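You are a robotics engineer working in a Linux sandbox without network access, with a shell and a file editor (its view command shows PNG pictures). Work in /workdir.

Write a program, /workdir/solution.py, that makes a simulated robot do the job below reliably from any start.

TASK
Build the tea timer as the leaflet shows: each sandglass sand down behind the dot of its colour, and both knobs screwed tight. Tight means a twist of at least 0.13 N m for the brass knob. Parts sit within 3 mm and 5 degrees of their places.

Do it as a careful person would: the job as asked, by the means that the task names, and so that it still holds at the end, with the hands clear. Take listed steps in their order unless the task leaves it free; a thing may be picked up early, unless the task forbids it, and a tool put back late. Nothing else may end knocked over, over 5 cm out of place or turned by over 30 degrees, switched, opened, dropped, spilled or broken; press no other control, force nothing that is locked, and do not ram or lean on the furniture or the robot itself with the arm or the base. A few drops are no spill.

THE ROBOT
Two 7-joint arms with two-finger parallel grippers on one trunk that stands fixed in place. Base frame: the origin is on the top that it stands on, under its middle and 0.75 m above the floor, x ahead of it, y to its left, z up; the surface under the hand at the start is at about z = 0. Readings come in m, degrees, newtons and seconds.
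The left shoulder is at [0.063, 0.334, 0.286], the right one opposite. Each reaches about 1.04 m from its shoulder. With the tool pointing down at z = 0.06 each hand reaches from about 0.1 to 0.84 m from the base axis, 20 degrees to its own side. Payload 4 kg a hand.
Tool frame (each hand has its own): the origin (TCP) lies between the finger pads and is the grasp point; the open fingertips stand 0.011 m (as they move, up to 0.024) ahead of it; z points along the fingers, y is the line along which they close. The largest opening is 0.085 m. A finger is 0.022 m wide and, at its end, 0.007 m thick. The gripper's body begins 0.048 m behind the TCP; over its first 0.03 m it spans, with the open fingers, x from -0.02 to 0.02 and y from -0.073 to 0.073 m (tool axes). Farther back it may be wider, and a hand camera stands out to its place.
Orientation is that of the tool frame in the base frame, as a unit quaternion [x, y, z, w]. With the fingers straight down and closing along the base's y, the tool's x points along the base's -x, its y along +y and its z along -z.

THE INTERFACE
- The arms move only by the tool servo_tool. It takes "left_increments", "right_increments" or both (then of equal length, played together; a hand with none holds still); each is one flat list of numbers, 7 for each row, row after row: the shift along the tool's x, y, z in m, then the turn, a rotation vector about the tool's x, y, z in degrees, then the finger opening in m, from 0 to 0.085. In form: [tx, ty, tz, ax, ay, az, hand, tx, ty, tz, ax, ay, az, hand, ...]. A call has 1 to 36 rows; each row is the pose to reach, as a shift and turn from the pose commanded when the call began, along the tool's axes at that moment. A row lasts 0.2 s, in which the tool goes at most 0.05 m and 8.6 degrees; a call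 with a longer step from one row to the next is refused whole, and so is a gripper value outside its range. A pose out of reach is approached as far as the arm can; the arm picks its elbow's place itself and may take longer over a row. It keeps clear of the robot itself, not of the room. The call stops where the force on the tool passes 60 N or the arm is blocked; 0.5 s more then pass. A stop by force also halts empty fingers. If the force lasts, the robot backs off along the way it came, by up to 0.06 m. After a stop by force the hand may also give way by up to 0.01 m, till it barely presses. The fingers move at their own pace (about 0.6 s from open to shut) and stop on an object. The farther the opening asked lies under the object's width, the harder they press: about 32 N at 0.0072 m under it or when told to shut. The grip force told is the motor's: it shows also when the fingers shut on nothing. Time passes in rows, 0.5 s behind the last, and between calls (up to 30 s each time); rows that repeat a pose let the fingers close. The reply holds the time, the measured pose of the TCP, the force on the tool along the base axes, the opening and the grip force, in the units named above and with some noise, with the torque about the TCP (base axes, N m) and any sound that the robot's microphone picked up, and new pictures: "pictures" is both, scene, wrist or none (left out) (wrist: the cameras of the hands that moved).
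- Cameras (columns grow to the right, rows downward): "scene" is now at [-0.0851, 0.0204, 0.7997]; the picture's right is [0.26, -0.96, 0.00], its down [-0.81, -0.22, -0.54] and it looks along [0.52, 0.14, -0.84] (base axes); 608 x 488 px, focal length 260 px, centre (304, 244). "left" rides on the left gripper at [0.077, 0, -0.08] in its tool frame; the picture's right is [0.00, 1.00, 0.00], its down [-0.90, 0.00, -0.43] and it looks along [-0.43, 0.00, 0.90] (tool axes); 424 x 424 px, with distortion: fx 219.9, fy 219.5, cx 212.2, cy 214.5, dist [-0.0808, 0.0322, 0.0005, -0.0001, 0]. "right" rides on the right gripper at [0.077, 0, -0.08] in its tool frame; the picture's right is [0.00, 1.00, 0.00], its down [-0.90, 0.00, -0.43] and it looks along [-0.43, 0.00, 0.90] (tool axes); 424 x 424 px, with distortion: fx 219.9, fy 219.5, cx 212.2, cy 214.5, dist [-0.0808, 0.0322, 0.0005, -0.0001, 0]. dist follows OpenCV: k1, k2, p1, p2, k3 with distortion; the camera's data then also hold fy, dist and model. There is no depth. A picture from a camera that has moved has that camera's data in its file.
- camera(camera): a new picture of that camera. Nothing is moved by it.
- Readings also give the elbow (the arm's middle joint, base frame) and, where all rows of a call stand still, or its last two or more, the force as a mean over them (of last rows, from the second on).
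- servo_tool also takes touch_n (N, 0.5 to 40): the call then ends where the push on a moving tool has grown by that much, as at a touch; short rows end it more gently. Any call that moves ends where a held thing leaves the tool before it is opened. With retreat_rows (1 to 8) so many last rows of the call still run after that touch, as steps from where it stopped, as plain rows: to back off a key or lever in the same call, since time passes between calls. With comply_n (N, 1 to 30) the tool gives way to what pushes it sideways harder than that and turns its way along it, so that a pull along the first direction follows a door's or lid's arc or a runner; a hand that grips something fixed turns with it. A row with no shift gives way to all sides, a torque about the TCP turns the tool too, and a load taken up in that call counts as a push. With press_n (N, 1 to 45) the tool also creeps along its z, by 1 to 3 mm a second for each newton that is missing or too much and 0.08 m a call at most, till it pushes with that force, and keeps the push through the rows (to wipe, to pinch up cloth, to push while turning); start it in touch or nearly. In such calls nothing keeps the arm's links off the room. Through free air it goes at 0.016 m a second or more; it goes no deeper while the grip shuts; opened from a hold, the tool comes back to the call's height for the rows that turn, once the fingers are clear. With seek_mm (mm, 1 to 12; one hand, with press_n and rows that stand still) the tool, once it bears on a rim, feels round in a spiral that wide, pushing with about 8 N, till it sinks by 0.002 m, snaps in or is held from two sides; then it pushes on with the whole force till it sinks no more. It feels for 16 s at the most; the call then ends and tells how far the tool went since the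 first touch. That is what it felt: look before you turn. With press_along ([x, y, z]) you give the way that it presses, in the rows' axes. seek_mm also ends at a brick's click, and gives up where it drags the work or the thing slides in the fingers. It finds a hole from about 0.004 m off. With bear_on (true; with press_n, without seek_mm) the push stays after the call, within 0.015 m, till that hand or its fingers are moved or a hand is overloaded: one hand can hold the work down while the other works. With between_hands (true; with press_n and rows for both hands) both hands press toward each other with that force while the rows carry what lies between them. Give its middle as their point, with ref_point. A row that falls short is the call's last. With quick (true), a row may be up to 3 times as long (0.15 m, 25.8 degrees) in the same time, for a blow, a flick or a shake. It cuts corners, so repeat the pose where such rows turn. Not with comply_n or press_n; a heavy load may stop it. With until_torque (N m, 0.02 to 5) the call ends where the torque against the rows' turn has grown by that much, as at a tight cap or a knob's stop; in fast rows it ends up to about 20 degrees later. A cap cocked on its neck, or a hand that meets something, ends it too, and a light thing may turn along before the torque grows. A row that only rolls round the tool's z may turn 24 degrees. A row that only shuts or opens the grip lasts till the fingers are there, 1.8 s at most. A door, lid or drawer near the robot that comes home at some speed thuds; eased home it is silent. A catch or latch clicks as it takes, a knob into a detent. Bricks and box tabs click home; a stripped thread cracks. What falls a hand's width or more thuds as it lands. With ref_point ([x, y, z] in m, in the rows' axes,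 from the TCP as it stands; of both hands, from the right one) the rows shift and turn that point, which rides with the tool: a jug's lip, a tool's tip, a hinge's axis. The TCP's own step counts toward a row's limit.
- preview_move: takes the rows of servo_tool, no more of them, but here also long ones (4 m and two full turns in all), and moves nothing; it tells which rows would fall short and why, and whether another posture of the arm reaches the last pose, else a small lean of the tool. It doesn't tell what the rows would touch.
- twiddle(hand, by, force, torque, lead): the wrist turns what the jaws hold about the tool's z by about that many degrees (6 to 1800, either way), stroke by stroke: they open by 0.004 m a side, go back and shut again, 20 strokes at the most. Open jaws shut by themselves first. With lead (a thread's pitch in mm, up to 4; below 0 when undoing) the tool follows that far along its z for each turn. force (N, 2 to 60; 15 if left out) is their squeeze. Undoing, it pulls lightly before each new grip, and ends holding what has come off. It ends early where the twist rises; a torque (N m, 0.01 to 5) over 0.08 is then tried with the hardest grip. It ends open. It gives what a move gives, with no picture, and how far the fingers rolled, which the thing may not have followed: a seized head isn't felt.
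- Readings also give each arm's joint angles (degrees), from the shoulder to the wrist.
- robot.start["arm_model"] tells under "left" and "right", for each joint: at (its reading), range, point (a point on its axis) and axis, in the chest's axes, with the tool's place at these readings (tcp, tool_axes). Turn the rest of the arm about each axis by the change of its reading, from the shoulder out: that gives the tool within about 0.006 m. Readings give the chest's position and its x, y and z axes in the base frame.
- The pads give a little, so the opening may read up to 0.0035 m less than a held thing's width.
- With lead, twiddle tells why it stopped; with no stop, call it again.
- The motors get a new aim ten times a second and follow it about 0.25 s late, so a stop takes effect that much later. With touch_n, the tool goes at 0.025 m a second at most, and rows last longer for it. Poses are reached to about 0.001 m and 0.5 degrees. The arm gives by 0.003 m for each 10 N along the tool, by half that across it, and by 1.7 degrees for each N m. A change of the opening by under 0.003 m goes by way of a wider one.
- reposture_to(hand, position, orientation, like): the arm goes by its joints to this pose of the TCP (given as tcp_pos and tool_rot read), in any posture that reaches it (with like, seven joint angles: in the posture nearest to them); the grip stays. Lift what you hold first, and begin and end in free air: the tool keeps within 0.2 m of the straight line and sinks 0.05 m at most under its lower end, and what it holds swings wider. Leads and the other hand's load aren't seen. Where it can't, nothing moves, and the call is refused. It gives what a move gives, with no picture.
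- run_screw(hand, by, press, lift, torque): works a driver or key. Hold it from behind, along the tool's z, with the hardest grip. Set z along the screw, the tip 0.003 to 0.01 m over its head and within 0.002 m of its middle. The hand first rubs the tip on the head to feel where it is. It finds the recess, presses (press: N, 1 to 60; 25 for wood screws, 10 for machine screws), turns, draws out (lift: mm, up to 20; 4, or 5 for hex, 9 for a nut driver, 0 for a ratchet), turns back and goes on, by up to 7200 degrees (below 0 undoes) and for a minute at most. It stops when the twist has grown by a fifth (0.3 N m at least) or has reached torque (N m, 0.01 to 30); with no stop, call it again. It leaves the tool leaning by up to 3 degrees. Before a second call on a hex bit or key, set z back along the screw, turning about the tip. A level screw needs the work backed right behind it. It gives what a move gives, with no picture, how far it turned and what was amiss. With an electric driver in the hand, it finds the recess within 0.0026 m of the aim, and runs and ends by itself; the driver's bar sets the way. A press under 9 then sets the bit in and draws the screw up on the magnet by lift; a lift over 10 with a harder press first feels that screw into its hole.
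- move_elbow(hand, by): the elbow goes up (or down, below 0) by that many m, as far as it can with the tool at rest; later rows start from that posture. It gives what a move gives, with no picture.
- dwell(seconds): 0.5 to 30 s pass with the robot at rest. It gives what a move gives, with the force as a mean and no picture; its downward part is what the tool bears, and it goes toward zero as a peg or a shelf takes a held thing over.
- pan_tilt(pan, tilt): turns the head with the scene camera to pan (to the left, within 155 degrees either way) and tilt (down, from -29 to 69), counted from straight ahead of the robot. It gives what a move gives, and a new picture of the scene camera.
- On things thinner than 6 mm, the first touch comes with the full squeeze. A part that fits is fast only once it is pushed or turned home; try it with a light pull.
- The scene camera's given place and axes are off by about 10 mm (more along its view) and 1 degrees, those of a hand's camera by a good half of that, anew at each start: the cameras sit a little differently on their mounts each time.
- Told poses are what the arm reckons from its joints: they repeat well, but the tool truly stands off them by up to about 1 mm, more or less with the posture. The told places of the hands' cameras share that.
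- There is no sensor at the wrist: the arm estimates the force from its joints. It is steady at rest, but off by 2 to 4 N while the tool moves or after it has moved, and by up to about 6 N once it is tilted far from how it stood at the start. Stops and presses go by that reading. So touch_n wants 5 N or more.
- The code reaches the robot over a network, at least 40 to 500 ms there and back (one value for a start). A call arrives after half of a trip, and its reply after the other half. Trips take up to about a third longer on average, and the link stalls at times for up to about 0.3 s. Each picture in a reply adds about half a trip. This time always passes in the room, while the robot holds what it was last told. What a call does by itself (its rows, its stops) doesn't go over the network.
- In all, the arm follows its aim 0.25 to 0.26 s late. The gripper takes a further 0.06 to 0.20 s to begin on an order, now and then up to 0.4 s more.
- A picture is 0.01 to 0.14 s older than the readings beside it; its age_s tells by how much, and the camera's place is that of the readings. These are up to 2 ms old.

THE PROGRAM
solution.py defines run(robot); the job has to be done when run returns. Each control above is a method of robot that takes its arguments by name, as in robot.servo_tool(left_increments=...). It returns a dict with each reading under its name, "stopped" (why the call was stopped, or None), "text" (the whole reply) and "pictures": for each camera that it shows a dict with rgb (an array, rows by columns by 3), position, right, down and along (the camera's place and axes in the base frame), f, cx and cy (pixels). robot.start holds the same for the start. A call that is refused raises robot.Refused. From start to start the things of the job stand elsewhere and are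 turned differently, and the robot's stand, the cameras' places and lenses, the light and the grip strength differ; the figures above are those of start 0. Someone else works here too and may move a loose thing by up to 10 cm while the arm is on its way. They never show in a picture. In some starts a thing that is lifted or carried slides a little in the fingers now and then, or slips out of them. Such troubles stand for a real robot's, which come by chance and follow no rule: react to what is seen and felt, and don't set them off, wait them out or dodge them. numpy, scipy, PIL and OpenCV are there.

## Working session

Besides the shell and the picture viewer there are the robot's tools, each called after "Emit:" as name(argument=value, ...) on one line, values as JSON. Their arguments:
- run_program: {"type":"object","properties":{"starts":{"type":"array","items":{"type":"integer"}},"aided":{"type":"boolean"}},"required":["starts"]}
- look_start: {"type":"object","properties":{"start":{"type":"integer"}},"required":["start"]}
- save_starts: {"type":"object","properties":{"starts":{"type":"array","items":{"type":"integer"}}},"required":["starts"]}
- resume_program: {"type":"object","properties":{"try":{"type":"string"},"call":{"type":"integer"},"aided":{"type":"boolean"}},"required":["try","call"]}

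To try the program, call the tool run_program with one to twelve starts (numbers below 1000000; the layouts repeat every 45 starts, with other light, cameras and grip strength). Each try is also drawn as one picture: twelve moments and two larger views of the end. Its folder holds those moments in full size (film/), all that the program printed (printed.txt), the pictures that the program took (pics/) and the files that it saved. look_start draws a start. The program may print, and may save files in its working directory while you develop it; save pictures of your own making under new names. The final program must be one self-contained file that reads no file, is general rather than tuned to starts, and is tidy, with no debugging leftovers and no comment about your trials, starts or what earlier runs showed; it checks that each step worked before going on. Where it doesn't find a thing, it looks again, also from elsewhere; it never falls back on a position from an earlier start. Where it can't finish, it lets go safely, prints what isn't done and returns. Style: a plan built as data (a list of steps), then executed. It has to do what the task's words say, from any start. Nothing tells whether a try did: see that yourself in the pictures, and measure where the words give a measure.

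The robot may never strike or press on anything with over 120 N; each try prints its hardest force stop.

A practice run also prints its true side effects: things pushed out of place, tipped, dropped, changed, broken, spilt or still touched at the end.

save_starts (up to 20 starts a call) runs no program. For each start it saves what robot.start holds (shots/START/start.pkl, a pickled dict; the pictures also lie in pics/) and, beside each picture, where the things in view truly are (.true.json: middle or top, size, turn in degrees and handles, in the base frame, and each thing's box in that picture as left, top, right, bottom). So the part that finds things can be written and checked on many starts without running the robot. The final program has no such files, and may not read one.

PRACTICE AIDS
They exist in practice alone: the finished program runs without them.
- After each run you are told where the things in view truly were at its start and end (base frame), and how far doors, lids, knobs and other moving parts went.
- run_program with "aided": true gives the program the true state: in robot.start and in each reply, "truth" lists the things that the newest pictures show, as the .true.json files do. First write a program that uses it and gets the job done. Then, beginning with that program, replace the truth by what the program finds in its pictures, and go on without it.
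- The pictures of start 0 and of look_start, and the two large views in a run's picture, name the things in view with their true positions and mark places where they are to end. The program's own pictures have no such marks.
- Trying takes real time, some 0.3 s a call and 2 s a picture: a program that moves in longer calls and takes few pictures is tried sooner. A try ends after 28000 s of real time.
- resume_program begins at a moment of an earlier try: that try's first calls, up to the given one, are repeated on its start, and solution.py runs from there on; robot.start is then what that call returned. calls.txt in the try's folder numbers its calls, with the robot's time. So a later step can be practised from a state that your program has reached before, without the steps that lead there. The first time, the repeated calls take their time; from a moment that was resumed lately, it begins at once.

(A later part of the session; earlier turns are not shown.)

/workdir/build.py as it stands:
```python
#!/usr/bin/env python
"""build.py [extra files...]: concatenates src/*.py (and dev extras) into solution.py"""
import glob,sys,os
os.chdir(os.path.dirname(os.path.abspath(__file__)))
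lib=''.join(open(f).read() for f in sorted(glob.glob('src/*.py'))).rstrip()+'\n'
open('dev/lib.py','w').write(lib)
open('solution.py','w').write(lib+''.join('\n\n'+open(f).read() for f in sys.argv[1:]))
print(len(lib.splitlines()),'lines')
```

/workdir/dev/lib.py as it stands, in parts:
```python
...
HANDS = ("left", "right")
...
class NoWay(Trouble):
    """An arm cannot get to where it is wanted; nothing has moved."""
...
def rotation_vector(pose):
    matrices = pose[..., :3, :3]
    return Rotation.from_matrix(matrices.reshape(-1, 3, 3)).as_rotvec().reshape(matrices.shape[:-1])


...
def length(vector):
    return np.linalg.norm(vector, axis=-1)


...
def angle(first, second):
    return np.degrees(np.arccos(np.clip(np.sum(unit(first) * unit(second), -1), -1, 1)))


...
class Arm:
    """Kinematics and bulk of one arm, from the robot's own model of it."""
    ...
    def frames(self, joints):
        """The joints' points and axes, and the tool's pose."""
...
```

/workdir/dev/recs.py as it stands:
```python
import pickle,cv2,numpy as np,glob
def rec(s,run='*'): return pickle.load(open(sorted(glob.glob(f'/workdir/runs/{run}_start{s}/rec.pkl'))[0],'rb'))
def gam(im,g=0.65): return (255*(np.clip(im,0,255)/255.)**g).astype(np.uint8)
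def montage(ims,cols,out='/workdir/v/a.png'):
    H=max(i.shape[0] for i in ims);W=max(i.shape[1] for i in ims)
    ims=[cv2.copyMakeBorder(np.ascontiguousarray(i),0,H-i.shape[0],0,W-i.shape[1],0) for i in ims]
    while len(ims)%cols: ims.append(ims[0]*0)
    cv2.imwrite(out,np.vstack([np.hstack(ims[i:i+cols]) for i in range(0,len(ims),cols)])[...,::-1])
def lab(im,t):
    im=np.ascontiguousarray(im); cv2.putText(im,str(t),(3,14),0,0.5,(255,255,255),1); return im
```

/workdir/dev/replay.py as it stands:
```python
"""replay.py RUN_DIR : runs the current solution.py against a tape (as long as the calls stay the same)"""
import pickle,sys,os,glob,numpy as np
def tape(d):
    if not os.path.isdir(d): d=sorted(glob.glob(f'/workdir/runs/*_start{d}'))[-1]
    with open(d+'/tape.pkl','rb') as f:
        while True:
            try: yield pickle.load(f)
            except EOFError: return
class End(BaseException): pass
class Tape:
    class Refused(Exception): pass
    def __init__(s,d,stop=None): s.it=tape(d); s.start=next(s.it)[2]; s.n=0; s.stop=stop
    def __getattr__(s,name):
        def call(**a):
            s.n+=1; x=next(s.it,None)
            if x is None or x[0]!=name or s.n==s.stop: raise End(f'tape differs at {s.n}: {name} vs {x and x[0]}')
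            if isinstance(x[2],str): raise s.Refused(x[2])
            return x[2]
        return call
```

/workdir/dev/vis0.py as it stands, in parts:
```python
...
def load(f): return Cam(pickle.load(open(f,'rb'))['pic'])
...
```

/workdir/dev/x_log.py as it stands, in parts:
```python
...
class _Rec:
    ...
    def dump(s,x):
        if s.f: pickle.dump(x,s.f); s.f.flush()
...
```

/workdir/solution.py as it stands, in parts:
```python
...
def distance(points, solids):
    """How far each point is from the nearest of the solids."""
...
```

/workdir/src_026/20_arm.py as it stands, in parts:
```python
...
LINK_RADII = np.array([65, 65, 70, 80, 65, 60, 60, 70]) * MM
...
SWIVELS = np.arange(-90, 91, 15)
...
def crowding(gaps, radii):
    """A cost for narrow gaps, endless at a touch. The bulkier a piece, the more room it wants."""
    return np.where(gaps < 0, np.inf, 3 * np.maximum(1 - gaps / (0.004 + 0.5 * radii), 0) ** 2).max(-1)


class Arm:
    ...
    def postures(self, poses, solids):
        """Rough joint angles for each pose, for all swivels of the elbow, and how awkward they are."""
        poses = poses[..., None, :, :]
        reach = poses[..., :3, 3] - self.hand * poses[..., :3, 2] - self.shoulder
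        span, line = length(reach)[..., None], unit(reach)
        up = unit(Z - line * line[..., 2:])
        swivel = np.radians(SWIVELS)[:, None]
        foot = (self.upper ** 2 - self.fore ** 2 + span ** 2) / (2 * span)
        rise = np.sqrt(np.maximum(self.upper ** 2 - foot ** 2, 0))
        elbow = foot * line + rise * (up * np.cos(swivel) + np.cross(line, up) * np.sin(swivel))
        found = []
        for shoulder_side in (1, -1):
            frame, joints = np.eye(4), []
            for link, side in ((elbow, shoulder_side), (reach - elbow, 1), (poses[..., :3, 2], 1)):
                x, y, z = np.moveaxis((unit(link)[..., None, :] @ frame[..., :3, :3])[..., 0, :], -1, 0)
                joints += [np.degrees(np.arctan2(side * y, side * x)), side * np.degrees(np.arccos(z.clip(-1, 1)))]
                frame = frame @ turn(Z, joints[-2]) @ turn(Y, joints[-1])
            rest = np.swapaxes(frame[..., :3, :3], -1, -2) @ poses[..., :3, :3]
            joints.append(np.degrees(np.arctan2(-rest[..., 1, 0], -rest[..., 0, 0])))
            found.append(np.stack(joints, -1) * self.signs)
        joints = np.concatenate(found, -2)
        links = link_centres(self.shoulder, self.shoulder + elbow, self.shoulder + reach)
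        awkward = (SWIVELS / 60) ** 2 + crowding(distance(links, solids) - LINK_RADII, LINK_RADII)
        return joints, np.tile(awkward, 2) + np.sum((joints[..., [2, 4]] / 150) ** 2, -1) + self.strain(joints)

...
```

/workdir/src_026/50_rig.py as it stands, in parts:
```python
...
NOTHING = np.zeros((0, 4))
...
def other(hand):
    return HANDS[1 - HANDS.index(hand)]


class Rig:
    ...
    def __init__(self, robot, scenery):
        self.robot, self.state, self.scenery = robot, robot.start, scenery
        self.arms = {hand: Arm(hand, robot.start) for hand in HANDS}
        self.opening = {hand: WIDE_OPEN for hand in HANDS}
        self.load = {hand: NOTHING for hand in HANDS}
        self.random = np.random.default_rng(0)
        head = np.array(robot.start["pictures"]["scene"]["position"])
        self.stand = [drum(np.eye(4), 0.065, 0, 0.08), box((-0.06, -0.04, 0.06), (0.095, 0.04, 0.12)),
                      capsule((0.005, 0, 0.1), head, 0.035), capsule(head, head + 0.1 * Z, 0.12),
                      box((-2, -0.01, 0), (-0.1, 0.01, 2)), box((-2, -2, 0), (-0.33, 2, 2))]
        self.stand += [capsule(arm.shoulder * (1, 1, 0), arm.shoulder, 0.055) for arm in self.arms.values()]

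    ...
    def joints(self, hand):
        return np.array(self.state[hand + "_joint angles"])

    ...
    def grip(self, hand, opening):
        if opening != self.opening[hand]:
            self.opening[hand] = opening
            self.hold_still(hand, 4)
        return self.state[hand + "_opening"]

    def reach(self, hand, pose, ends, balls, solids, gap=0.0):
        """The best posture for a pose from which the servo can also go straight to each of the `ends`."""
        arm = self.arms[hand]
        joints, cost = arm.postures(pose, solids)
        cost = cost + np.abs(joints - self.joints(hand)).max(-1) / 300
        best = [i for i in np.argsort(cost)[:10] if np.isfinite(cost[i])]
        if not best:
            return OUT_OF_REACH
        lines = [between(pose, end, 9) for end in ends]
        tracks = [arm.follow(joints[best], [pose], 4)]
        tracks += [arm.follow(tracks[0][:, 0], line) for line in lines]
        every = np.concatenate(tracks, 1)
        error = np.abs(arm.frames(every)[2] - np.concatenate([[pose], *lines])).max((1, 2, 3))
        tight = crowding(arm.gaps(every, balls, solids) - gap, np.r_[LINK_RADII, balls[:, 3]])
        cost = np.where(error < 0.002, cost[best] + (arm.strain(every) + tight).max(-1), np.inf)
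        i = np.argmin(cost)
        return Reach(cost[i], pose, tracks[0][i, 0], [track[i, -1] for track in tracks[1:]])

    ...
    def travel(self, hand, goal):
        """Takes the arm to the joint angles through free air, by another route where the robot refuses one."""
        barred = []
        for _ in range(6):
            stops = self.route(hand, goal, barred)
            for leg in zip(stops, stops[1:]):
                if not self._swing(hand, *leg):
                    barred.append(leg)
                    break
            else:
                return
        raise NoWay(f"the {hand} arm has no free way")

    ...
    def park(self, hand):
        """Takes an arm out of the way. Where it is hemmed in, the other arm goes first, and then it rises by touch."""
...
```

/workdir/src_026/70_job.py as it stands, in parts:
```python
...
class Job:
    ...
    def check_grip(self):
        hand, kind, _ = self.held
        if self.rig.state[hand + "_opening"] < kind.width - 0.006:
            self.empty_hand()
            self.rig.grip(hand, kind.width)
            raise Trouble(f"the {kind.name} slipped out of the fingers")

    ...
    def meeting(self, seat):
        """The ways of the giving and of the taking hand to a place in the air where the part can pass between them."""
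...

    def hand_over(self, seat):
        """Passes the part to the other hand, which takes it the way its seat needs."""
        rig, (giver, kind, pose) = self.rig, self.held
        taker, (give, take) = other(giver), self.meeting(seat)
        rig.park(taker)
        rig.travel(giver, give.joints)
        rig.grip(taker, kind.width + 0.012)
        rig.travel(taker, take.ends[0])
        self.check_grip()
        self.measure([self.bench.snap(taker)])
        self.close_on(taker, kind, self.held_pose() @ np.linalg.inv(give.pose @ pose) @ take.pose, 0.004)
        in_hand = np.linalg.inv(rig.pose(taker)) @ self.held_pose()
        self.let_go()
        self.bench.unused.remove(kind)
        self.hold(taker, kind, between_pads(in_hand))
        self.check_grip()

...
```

```bash
cd /workdir && python - <<'EOF'
def sub(f,a,b):
    s=open(f).read(); assert s.count(a)==1,(f,a,s.count(a)); open(f,'w').write(s.replace(a,b))
sub('src/50_rig.py','''        self.load = {hand: NOTHING for hand in HANDS}
''','''        self.load = {hand: NOTHING for hand in HANDS}
        self.shunned = {hand: [] for hand in HANDS}  # joint angles that the robot would not go to
''')
sub('src/50_rig.py','''        cost = cost + np.abs(joints - self.joints(hand)).max(-1) / 300
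''','''        cost += np.abs(joints - self.joints(hand)).max(-1) / 300
        cost += sum(np.abs(joints - stop).max(-1) < 30 for stop in self.shunned[hand])
''')
sub('src/50_rig.py','''                    barred.append(leg)
''','''                    barred.append(leg)
                    self.shunned[hand].append(leg[1])
''')
sub('src/70_job.py','''    def hand_over(self, seat):
        """Passes the part to the other hand, which takes it the way its seat needs."""
        rig, (giver, kind, pose) = self.rig, self.held
        taker, (give, take) = other(giver), self.meeting(seat)
        rig.park(taker)
        rig.travel(giver, give.joints)
        rig.grip(taker, kind.width + 0.012)
        rig.travel(taker, take.ends[0])
        self.check_grip()
''','''    def meet(self, seat):
        """Brings the hands together, in another way where an arm does not get there, and gives their ways."""
        rig, (giver, kind, _) = self.rig, self.held
        for _ in range(3):
            give, take = self.meeting(seat)
            with contextlib.suppress(NoWay):
                rig.park(other(giver))
                rig.travel(giver, give.joints)
                rig.grip(other(giver), kind.width + 0.012)
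                rig.travel(other(giver), take.ends[0])
                return give, take
        raise NoWay(f"the hands cannot meet to pass the {kind.name}")

    def hand_over(self, seat):
        """Passes the part to the other hand, which takes it the way its seat needs."""
        rig, (giver, kind, pose) = self.rig, self.held
        taker, (give, take) = other(giver), self.meet(seat)
        self.check_grip()
''')
EOF
python build.py dev/x_log.py dev/x_resume2.py
```

```text
1783 lines
```

Emit:
resume_program(try="026_start2041", call=411)

```text
start 2041: the program ran to its end; ended at 1077 s after 120 calls; force stops 0; side effects: none; picture: runs/028_start2041/film.png
truly, at the start (base frame, m): red sandglass middle [0.268, 0.272, 0.057], turned -86.0 degrees; green sandglass middle [0.288, 0.13, 0.048], turned -154.0 degrees; yellow sandglass middle [0.346, 0.256, 0.056], turned -117.0 degrees; turned pillar middle [0.367, -0.187, 0.05], turned -90.0 degrees; turned pillar middle [0.367, -0.272, 0.05], turned -90.0 degrees; walnut top plate middle [0.249, -0.232, 0.022], turned -90.0 degrees; brass knob middle [0.376, -0.028, 0.01], turned -62.0 degrees; brass knob middle [0.303, -0.239, 0.018], turned 69.0 degrees; kettle lid middle [0.506, -0.172, 0.207], turned to 80.0 degrees (shut 0.0, open 80.0); kettle lid button middle [0.502, -0.195, 0.148], slid to -0.0 (shut 0.0, open 0.003); electric kettle middle [0.511, -0.14, 0.074], turned -99.0 degrees; stoneware cup middle [0.568, -0.013, 0.035], turned -23.0 degrees; stoneware cup middle [0.469, -0.013, 0.035], turned 111.0 degrees; kettle switch middle [0.501, -0.201, 0.016], turned to 0.0 degrees (shut 0.0, open 14.0); tea timer leaflet middle [0.682, 0.155, 0.147], turned -90.0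 degrees; earbud case lid middle [0.432, 0.446, 0.02], turned to -0.0 degrees (shut 0.0, open 100.0)
truly, at the end (base frame, m): red sandglass middle [0.295, -0.04, 0.066], turned -131.0 degrees; green sandglass middle [0.294, 0.039, 0.066], turned 132.0 degrees; yellow sandglass middle [0.294, 0.001, 0.066], turned -117.0 degrees; turned pillar middle [0.294, 0.072, 0.066], turned -83.0 degrees; turned pillar middle [0.296, -0.072, 0.066], turned -23.0 degrees; walnut top plate middle [0.295, 0.0, 0.114], turned -89.0 degrees; brass knob middle [0.294, 0.072, 0.135], turned -77.0 degrees; brass knob middle [0.295, -0.072, 0.135], turned 31.0 degrees
truly, parts that move: kettle lid turns from 0 (shut) to 80 (open) degrees: 80 at the start, 80 to 80 on the way, 80 at the end; kettle lid button slides from 0 (shut) to 3 (open) mm: -0 at the start, -0 to -0 on the way, -0 at the end; kettle switch turns from 0 (shut) to 14 (open) degrees: 0 at the start, 0 to 0 on the way, 0 at the end; earbud case lid turns from 0 (shut) to 100 (open) degrees: -0 at the start, -0 to -0 on the way, -0 at the end; top desk drawer slides from 0 (shut) to 360 (open) mm: 0 at the start, 0 to 0 on the way, 0 at the end
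Try 1 to set a knob on the right rod: the hands cannot meet to pass the brass knob.
The tea timer is built.
120 calls 20 pics 1077 s sim 418 s real 28 s cpu
```

```bash
cd /workdir && python build.py && grep -v "REFUSED\|RAISE call" runs/028_start2041/log.txt | cut -c1-300 | sed 's/np.float64//g; s/  */ /g' | head -50; diff <(cat src_026/*.py) <(cat src/*.py) | head -70
```

```text
1783 lines
[7 t856] review 3 brass knob 0.84 
[14 t875] review 3 brass knob 1.00 
[14 t875] choose brass knob [ 308.6 -282.8 17. ] left 7.3 lean 160 open 45
[27 t904] picked left open 0.0265 grip 34.8 in hand [ 1.1 0. 18.7] [-19.6 0. 53.8]
[27 t904] meeting [(1.7), (1.1)] [-11.9 48.1 -20.4 115.4 -77.1 89.6 -61.8] [ 5.3 12.9 0.1 120.8 -74.6 69.4 -5.4] [385.3 17.8 337.5]
[30 t912] swing failed left [ 26.1 32.8 -13.1 105.4 -29.5 71.1 -55.3] -> [-11.9 48.1 -20.4 115.4 -77.1 89.6 -61.8] now [ 26.8 32.7 -12.2 105.3 -29.8 71.5 -54.9] tool [385.3 17.8 337.5] [-24.2 -95.4 17.7] other [ 3.9 -22. -0.1 79.8 0.1 65.2 -0.3]
[30 t912] swing failed left [ 64.2 17.6 -5.7 95.5 18.1 52.7 -48.9] -> [-11.9 48.1 -20.4 115.4 -77.1 89.6 -61.8] now [ 26.8 32.7 -12.2 105.3 -29.8 71.5 -54.9] tool [385.3 17.8 337.5] [-24.2 -95.4 17.7] other [ 3.9 -22. -0.1 79.8 0.1 65.2 -0.3]
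[31 t912] swing failed left [ 26.8 32.7 -12.2 105.3 -29.8 71.5 -54.9] -> [-11.9 48.1 -20.4 115.4 -77.1 89.6 -61.8] now [ 26.8 32.7 -12.2 105.3 -29.8 71.5 -54.9] tool [385.3 17.8 337.5] [-24.2 -95.4 17.7] other [ 3.9 -22. -0.1 79.8 0.1 65.2 -0.3]
[33 t913] swing failed left [ 30.5 17.6 -15.7 110.8 -34.3 76.4 -64.1] -> [-11.9 48.1 -20.4 115.4 -77.1 89.6 -61.8] now [ 30.7 17.7 -15.6 110.7 -34.3 76.4 -64.1] tool [385.3 17.8 337.5] [-24.2 -95.4 17.7] other [ 3.9 -22. -0.1 79.8 0.1 65.2 -0.3]
[35 t915] swing failed left [ 28.1 18.1 -14.1 100.7 -32. 86.6 -66.5] -> [-11.9 48.1 -20.4 115.4 -77.1 89.6 -61.8] now [ 28.1 18. -14.1 100.8 -32.1 86.5 -66.6] tool [385.3 17.8 337.5] [-24.2 -95.4 17.7] other [ 3.9 -21.9 -0.1 79.8 0.1 65.2 -0.3]
[37 t916] swing failed left [ 32.1 19.3 -15.4 90.6 -33.3 91.1 -75.4] -> [-11.9 48.1 -20.4 115.4 -77.1 89.6 -61.8] now [ 32.2 19.3 -15.3 90.6 -33.3 91.1 -75.5] tool [385.3 17.8 337.5] [-24.2 -95.4 17.7] other [ 3.9 -21.9 -0.1 79.8 0.1 65.2 -0.3]
[39 t918] swing failed left [ 30.3 21.9 -14.2 78.6 -32.5 100.8 -78.2] -> [-11.9 48.1 -20.4 115.4 -77.1 89.6 -61.8] now [ 30.2 22. -14.2 78.6 -32.6 100.8 -78.1] tool [385.3 17.8 337.5] [-24.2 -95.4 17.7] other [ 3.9 -21.9 -0.1 79.8 0.1 65.2 -0.3]
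[39 t918] meeting [(2.7), (0.3)] [ -7.1 59.3 -16.9 122.9 -86.2 101. -11.6] [ 16.6 6.6 0.1 108. -50.5 61.5 -7.8] [381.9 17.2 333. ]
[40 t918] swing failed left [ 30.2 22. -14.2 78.6 -32.6 100.8 -78.1] -> [ -7.1 59.3 -16.9 122.9 -86.2 101. -11.6] now [ 30.2 22. -14.2 78.6 -32.6 100.8 -78.1] tool [381.9 17.2 333. ] [ -8.9 -89.8 43. ] other [ 3.9 -21.9 -0.1 79.8 0.1 65.2 -0.3]
[41 t918] swing failed left [ 30.2 22. -14.2 78.6 -32.6 100.8 -78.1] -> [ -7.9 53.4 -18.1 116.4 -90. 101.3 -24.2] now [ 30.2 22. -14.2 78.6 -32.6 100.8 -78.1] tool [424.4 17.2 375.4] [ -8.9 -89.8 43. ] other [ 3.9 -21.9 -0.1 79.8 0.1 65.2 -0.3]
[42 t918] swing failed left [ 30.2 22. -14.2 78.6 -32.6 100.8 -78.1] -> [ -9.8 40. -21.1 124.4 -94.6 101.3 -29.3] now [ 30.2 22. -14.2 78.6 -32.6 100.8 -78.1] tool [381.9 17.2 453. ] [ -8.9 -89.8 43. ] other [ 3.9 -21.9 -0.1 79.8 0.1 65.2 -0.3]
[43 t918] swing failed left [ 30.2 22. -14.2 78.6 -32.6 100.8 -78.1] -> [ -8.4 49.3 -19.1 108.5 -93.4 100.7 -36.2] now [ 30.2 22. -14.2 78.6 -32.6 100.8 -78.1] tool [466.8 17.2 417.8] [ -8.9 -89.8 43. ] other [ 3.9 -21.9 -0.1 79.8 0.1 65.2 -0.3]
[44 t918] swing failed left [ 30.2 22. -14.2 78.6 -32.6 100.8 -78.1] -> [ 1.1 47.4 -24.8 121.2 -103.2 94.9 -21.6] now [ 30.2 22. -14.2 78.6 -32.6 100.8 -78.1] tool [381.9 -67.6 417.8] [ -8.9 -89.8 43. ] other [ 3.9 -21.9 -0.1 79.8 0.1 65.2 -0.3]
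[46 t922] swing failed left [ 34.8 25.5 -15. 65.5 -34.1 105.7 -87.6] -> [ -7.1 59.3 -16.9 122.9 -86.2 101. -11.6] now [ 34.9 25.7 -15. 65.3 -34.1 105.8 -87.7] tool [381.9 17.2 333. ] [ -8.9 -89.8 43. ] other [ 3.9 -21.9 -0.1 79.8 0.1 65.2 -0.3]
[46 t922] meeting [(3.6), (0.3)] [ -6.2 60.4 -16.5 133.3 -94.5 102.6 26.5] [ 16.6 6.6 0.1 108. -50.5 61.5 22.2] [378.1 17.2 333. ]
[47 t922] swing failed left [ 34.9 25.7 -15. 65.3 -34.1 105.8 -87.7] -> [ -6.2 60.4 -16.5 133.3 -94.5 102.6 26.5] now [ 34.9 25.7 -15. 65.3 -34.1 105.8 -87.7] tool [378.1 17.2 333. ] [ 8.9 -89.8 43. ] other [ 3.9 -21.9 -0.1 79.8 0.1 65.2 -0.3]
[48 t922] swing failed left [ 34.9 25.7 -15. 65.3 -34.1 105.8 -87.7] -> [ -8.5 46.4 -19.1 119.9 -102.6 99. -1. ] now [ 34.9 25.7 -15. 65.3 -34.1 105.8 -87.7] tool [462.9 17.2 417.8] [ 8.9 -89.8 43. ] other [ 3.9 -21.9 -0.1 79.8 0.1 65.2 -0.3]
[49 t922] swing failed left [ 34.9 25.7 -15. 65.3 -34.1 105.8 -87.7] -> [ -7.5 52.2 -17.9 127.3 -99. 101.3 12.1] now [ 34.9 25.7 -15. 65.3 -34.1 105.8 -87.7] tool [420.5 17.2 375.4] [ 8.9 -89.8 43. ] other [ 3.9 -21.9 -0.1 79.8 0.1 65.2 -0.3]
[50 t922] swing failed left [ 34.9 25.7 -15. 65.3 -34.1 105.8 -87.7] -> [ -9.1 40.9 -20.2 101.7 -106.6 92.9 -23.8] now [ 34.9 25.7 -15. 65.3 -34.1 105.8 -87.7] tool [547.8 17.2 502.7] [ 8.9 -89.8 43. ] other [ 3.9 -21.9 -0.1 79.8 0.1 65.2 -0.3]
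[51 t922] swing failed left [ 34.9 25.7 -15. 65.3 -34.1 105.8 -87.7] -> [ 3. 46.2 -26.3 131.4 -115.6 96.4 15.3] now [ 34.9 25.7 -15. 65.3 -34.1 105.8 -87.7] tool [378.1 -67.6 417.8] [ 8.9 -89.8 43. ] other [ 3.9 -21.9 -0.1 79.8 0.1 65.2 -0.3]
[52 t922] swing failed left [ 34.9 25.7 -15. 65.3 -34.1 105.8 -87.7] -> [ -13.9 16.6 -24.8 128.4 -113. 96.6 -21.6] now [ 34.9 25.7 -15. 65.3 -34.1 105.8 -87.7] tool [378.1 17.2 573. ] [ 8.9 -89.8 43. ] other [ 3.9 -21.9 -0.1 79.8 0.1 65.2 -0.3]
[52 t922] RAISE hand_over the hands cannot meet to pass the brass knob
[58 t943] let go [ 308.7 -282.9 17.1]
[71 t967] review 3 brass knob 0.92 
[71 t967] choose brass knob [ 309.1 -282.5 16.9] left 7.3 lean 160 open 45
[84 t998] picked left open 0.0261 grip 42.3 in hand [ 0.9 0. 18.8] [-19.6 0. 53.8]
[84 t998] meeting [(0.7), (3.5)] [ -15.2 35.1 -26.1 108.9 -65.8 78.3 -103.3] [ -0.2 32.7 0.1 130.2 -89.8 90.1 -152.1] [386.3 17.4 343.6]
[96 t1030] let go [379.1 0.4 340.3]
[96 t1030] handed over right 0.22/0.00 open 0.0269 [ 1. 0. 22.1] [ 0.2 0. -57.3]
[104 t1048] gauge foot [294.9 -0.3] 1.2 s0.65 part 0.59/0.67 [ 1.9 -0. 21.6] 0.5 off [-1.5 -1.6 29.9] 
[108 t1051] gauge foot [294.8 -0.3] 1.5 s0.65 part 0.57/0.67 [ 1.8 -0. 21.4] 0.5 off [-0.5 0. 12. ] 
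[109 t1055] lower True 4.5 F [ 0.5 -0.8 -0.6] at [296.2 -72.3 139.5]
[111 t1058] PRESS {} F [-2.6 -4.3 8.4] at [295.6 -73.2 135.5]
[112 t1060] lower True 0.5 F [ 0.8 -2. 0.8] at [295.5 -73.3 135.5]
[114 t1060] gauge foot [294.9 -0.2] 1.6 s0.63 part 0.54/0.72 [ 1.4 -0. 21.7] 0.6 off [-1.5 -0.8 0.4] 
[116 t1065] let go [295.5 -72.9 135.3]
[118 t1065] seated bra True 0.74 [-1.7 -0. -0.4] foot [294.6 0. ] 1.7 s0.64
791a792
>         self.shunned = {hand: [] for hand in HANDS}  # joint angles that the robot would not go to
852c853,854
<         cost = cost + np.abs(joints - self.joints(hand)).max(-1) / 300
---
>         cost += np.abs(joints - self.joints(hand)).max(-1) / 300
>         cost += sum(np.abs(joints - stop).max(-1) < 30 for stop in self.shunned[hand])
926a929
>                     self.shunned[hand].append(leg[1])
1503a1507,1519
>     def meet(self, seat):
>         """Brings the hands together, in another way where an arm does not get there, and gives their ways."""
>         rig, (giver, kind, _) = self.rig, self.held
>         for _ in range(3):
>             give, take = self.meeting(seat)
>             with contextlib.suppress(NoWay):
>                 rig.park(other(giver))
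>                 rig.travel(giver, give.joints)
>                 rig.grip(other(giver), kind.width + 0.012)
>                 rig.travel(other(giver), take.ends[0])
>                 return give, take
>         raise NoWay(f"the hands cannot meet to pass the {kind.name}")
> 
1507,1511c1523
<         taker, (give, take) = other(giver), self.meeting(seat)
<         rig.park(taker)
<         rig.travel(giver, give.joints)
<         rig.grip(taker, kind.width + 0.012)
<         rig.travel(taker, take.ends[0])
---
>         taker, (give, take) = other(giver), self.meet(seat)
```

```bash
cd /workdir/dev && cat > t71.py <<'EOF'
from restore import *
out=[]
ds=sorted(glob.glob('/workdir/runs/0[12]*_start*'))
for d in ds:
    if not os.path.exists(d+'/tape.pkl') or int(d.split('/')[-1][:3])<15: continue
    st=None
    try:
        for i,(name,a,rep) in enumerate(tape(d)):
            if name=='reposture_to':
                h=a['hand']; z=Rotation.from_quat(a['orientation']).as_matrix()
                out.append((d[-14:],i,h,isinstance(rep,str),z[2,2],np.array(a['like']),np.array(st[h+'_joint angles']),np.array(a['position']),st[h+'_grip_force'],z))
            if not isinstance(rep,str) and name!='camera': st=rep
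    except Exception as e: print(d,e)
pickle.dump(out,open('/tmp/repost.pkl','wb'))
zz=np.array([o[4] for o in out]); ref=np.array([o[3] for o in out]); held=np.array([o[8]>5 for o in out])
for lo,hi in zip([-1.1,-.7,-.4,-.2,-.05,.05,.15,.3],[-.7,-.4,-.2,-.05,.05,.15,.3,1.1]):
    m=(zz>=lo)&(zz<hi); print(lo,hi,'empty',(m&~held).sum(),'refused',(m&~held&ref).sum(),'| held',(m&held).sum(),'refused',(m&held&ref).sum())
for o in [o for o in out if o[4]>0.05 and not o[3]][:25]: print(o[0],o[1],o[2],round(o[4],2),o[6].round(),o[5].round(),o[7].round(2),o[8])
EOF
time python t71.py | sed 's/\. / /g; s/  */ /g'
```

```text
-1.1 -0.7 empty 9147 refused 0 | held 946 refused 3
-0.7 -0.4 empty 3188 refused 0 | held 54 refused 6
-0.4 -0.2 empty 165 refused 0 | held 5 refused 0
-0.2 -0.05 empty 111 refused 0 | held 3 refused 0
-0.05 0.05 empty 18 refused 1 | held 5 refused 0
0.05 0.15 empty 0 refused 0 | held 0 refused 0
0.15 0.3 empty 0 refused 0 | held 24 refused 24
0.3 1.1 empty 1 refused 0 | held 14 refused 12
/022_start1531 672 left 0.49 [ 40 47 -23 95 -53 74 51.] [ 1 51 -45 102 -101 79 118.] [ 0.4 -0.1 0.5] 26.7
/022_start1531 673 left 0.49 [ 2 51 -45 102 -101 79 118.] [-14 67 -32 112 -75 93 132.] [0.4 0 0.3] 27.0
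/022_start1531 682 left 0.49 [-19 70 -28 108 -69 97 131.] [-24 64 -27 110 -67 101 126.] [0.4 0.1 0.3] 0.0
real	0m15.352s
user	0m3.761s
sys	0m4.032s
```

```bash
cd /workdir/dev && cat > t72.py <<'EOF'
from restore import *
out=pickle.load(open('/tmp/repost.pkl','rb'))
st=pickle.load(open('/workdir/shots/16/start.pkl','rb')); arms={h:Arm(h,st) for h in HANDS}
rows=[]
for o in out:
    if o[8]<5: continue
    a=arms[o[2]]; T=a.frames(np.linspace(o[6],o[5],21))[2]
    g=T[:,2,:3]; tip=angle(g[0],g[-1]); rot=np.degrees(length(rotation_vector(np.linalg.inv(T[0])@T[-1])))
    over=(angle(g,g[0])+angle(g,g[-1])-tip).max()
    line=np.linspace(T[0,:3,3],T[-1,:3,3],21)
    rows.append((o[3],tip,rot,over,length(T[:,:3,3]-line).max()*1000,(line[:,2].min()-T[:,2,3].min())*1000,np.abs(o[5]-o[6]).max(),length(line[0]-line[-1])*1000,o[4]*100,o[0],o[1]))
A=np.array([r[:9] for r in rows],float)
print('refused'); seen=[]
for r in rows:
    if r[0] and all(np.abs(np.array(r[1:9])-s).max()>6 for s in seen): seen.append(np.array(r[1:9])); print(np.round(r[1:9]),r[9:])
print('accepted, most tipped')
for r in sorted([r for r in rows if not r[0]],key=lambda r:-r[1])[:14]: print(np.round(r[1:9]),r[9:])
EOF
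python t72.py | sed 's/\. / /g; s/  */ /g'
```

```text
refused
[ 44 170 16 21 0 120 269 -71.] ('s/015_start490', 67)
[ 0 180 39 27 0 162 306 -94.] ('/017_start1356', 329)
[117 145 19 107 2 74 423 -48.] ('/019_start1504', 67)
[117 145 19 109 0 67 436 -48.] ('/019_start1504', 69)
[117 145 19 111 0 67 472 -48.] ('/019_start1504', 71)
[117 145 17 106 0 70 415 -48.] ('/019_start1504', 72)
[117 145 20 117 0 67 513 -48.] ('/019_start1504', 74)
[117 145 17 108 0 69 457 -48.] ('/019_start1504', 75)
[ 45 173 15 27 0 96 341 -71.] ('/022_start1566', 240)
[ 61 88 1 60 0 47 229 18.] ('/027_start2041', 30)
[ 62 88 0 60 0 43 265 18.] ('/027_start2041', 33)
[ 62 88 1 55 2 45 215 18.] ('/027_start2041', 35)
[ 62 89 1 46 0 44 219 18.] ('/027_start2041', 37)
[ 61 88 2 39 0 45 187 18.] ('/027_start2041', 39)
[ 62 89 1 55 2 46 259 18.] ('/027_start2041', 125)
[ 73 95 2 58 0 66 186 43.] ('/028_start2041', 40)
[ 73 95 2 69 0 57 217 43.] ('/028_start2041', 41)
[ 73 95 2 74 2 62 184 43.] ('/028_start2041', 42)
[ 73 95 1 78 3 61 258 43.] ('/028_start2041', 43)
[ 73 95 4 89 3 71 174 43.] ('/028_start2041', 44)
[ 72 95 3 46 0 76 219 43.] ('/028_start2041', 46)
[ 76 101 3 58 0 114 216 43.] ('/028_start2041', 47)
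[ 76 101 1 82 0 87 266 43.] ('/028_start2041', 48)
[ 76 101 1 71 0 100 235 43.] ('/028_start2041', 49)
[ 76 101 1 100 0 73 352 43.] ('/028_start2041', 50)
[ 76 101 6 104 0 103 166 43.] ('/028_start2041', 51)
[ 76 101 1 88 0 79 230 43.] ('/028_start2041', 52)
accepted, most tipped
[102 129 18 59 0 75 437 -70.] ('s/015_start487', 188)
[102 127 2 113 0 64 560 -70.] ('s/015_start467', 284)
[102 125 2 111 0 64 558 -71.] ('s/016_start917', 364)
[ 90 98 4 91 1 90 287 -24.] ('/017_start1378', 614)
[ 90 138 0 110 4 77 311 -100.] ('/017_start1378', 627)
[ 88 169 19 97 8 59 119 0.] ('/025_start1661', 385)
[ 86 86 2 40 0 77 144 -0.] ('s/015_start481', 354)
[ 83 177 33 32 0 140 277 -82.] ('s/016_start915', 102)
[ 80 84 0 66 0 41 426 -87.] ('/025_start1630', 348)
[ 80 109 0 73 2 91 350 -17.] ('/019_start1494', 171)
[ 77 90 1 46 10 41 128 -0.] ('/025_start1630', 349)
[ 76 82 1 21 0 81 147 -71.] ('/025_start1630', 350)
[ 76 171 34 117 0 103 650 -84.] ('/025_start1630', 401)
[ 75 112 3 111 3 104 323 -35.] ('s/015_start489', 71)
```

```bash
cd /workdir && python - <<'EOF'
def sub(f,a,b):
    s=open(f).read(); assert s.count(a)==1,(f,a,s.count(a)); open(f,'w').write(s.replace(a,b))
sub('src/20_arm.py','''        awkward = (SWIVELS / 60) ** 2 + crowding(distance(links, solids) - LINK_RADII, LINK_RADII)
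''','''        upturned = poses[..., 2, 2] > 0.05
        awkward = (SWIVELS / 60) ** 2 + 8 * upturned + crowding(distance(links, solids) - LINK_RADII, LINK_RADII)
''')
EOF
python build.py; awk 'length>120' solution.py | wc -l; cat dev/ks.sh; sed -n 1,200p dev/kinsim.py | cut -c1-210 | tail -32; nproc
```

```text
1784 lines
0
#!/bin/bash
# ks.sh starts : kinsim on two cores
export OMP_NUM_THREADS=1 OPENBLAS_NUM_THREADS=1
printf '%s\n' "$@" | xargs -P2 -n1 timeout 280 python kinsim.py 2>&1 | sed 's/NOROUTE/N/g; s/Try \([0-9]\) to [^:]*:/T\1/g' | cut -c1-${W:-330}
lib.fit=lambda pieces,pose,*a,**k:Fit(pose,1.0)
lib.borne_out=lambda *a:1.0
lib.spot_foot=lambda *a:(1,F.foot,GLASS_COLOURS)
lib.calibrate=lambda *a:Fit(F.foot,1)
Bench.anchor=lambda *a:np.eye(4); Bench.shows_foot=lambda *a:True
for k in KINDS: k.sign=no_sign
def review(s,views,centre,span,guess=None):
    if len(views)<3: out.append(f'v{len(views)}')
    ps=[Sighting(k,P,1.0) for k,P in F.parts if not(F.held and F.held[1][1] is P) and distance(P[:3,3]*(1,1,0),s.timer())>0]
    s.loose=ps; return sorted(ps,key=lambda p:length(p.pose[:3,3]-centre))
Bench.review=review
def lower(s,seat): s.rig.slide(s.held.hand,s.aim(seat,seat.height))
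Job.lower=lower
def wrap(cls,n,after):
    raw=getattr(cls,n)
    def f(s,*a,**k): r=raw(s,*a,**k); after(s,r,*a); return r
    setattr(cls,n,f)
wrap(Job,'pick',lambda s,r,p,v,k:out.append(f"| {p.kind.name[:2]} {k.hand[0]}{angle(k.way.pose[:3,2],-p.pose[:3,2]):.0f}:{k.cost:.1f}"))
wrap(Job,'meeting',lambda s,r,g:out.append(f"PASS {r[0].cost:.1f}+{r[1].cost:.1f}"))
def watched(s,r,seat):
    h=s.held.hand; c=V(s.rig.pose(other(h))).c; t=s.bench.seat_pose(seat._replace(height=lowest(seat.kind,shift(Z*seat.entry))+0.01))[:3,3]; ray=unit(t-c)
    out.append(f"w{length(t-c)*100:.0f}/{angle(ray,-Z):.0f}/{min(angle(ray*(1,1,0),s.rig.pose(h)[:3,1]*k) for k in(1,-1)):.0f}")
wrap(Job,'bring',watched)
rr=Rig.route
def route(s,h,g,b):
    try: return rr(s,h,g,b)
    except NoWay: out.append('NOROUTE'); raise
Rig.route=route
lib.print=lambda t:out.append('['+t+']') if 'built' not in t else 0
if __name__=='__main__':
  for n in map(int,sys.argv[1:]):
    F=Fake(n); out=[]; t0=time.time(); run(F); print(n,F.note,' '.join(out)[:900],f"|| {F.calls}c {F.st['time_s']:.0f}s {time.time()-t0:.0f}cpu",flush=True)
2
```

```bash
cd /workdir/dev && time (W=2000 timeout 420 ./ks.sh 4 21 22 26 31 0 17 19 39 44 > /tmp/ks1.txt); python - <<'EOF'
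import re
for l in open('/tmp/ks1.txt'):
    print(l.split()[0],re.findall(r'PASS \S+|\[[^]]*\]|\bN\b|Error.*',l),l[l.find('||'):].strip())
EOF
```

```text
21 ['PASS 0.3+0.4'] || 281c 713s 37cpu
4 ['PASS 0.6+1.7'] || 282c 691s 42cpu
22 ['PASS 0.4+0.4', 'PASS 0.3+1.6'] || 300c 746s 40cpu
26 [] || 275c 692s 36cpu
31 [] || 272c 689s 35cpu
0 ['PASS 0.4+0.2'] || 292c 722s 39cpu
19 ['PASS 0.7+0.4', 'PASS 0.6+0.4'] || 288c 751s 42cpu
17 ['N'] || 293c 725s 48cpu
39 ['PASS 0.8+0.3', 'N', 'N', 'N'] || 316c 778s 56cpu
44 ['PASS 0.5+0.1', 'N', 'N'] || 316c 766s 63cpu
real	3m48.118s
user	6m46.048s
sys	0m6.664s
```

```bash
cd /workdir && python build.py && rm -rf src_029 && cp -r src src_029 && cp solution.py dev/solution_029.py && grep -nE "open\(|truth|pickle|print\(" solution.py
```

```text
1784 lines
1775:            print(f"Try {tries[step]} to {step.what}: {trouble}.")
1782:                print(f"Not done: {'; '.join(left)}.")
1784:    print("The tea timer is built.")
```

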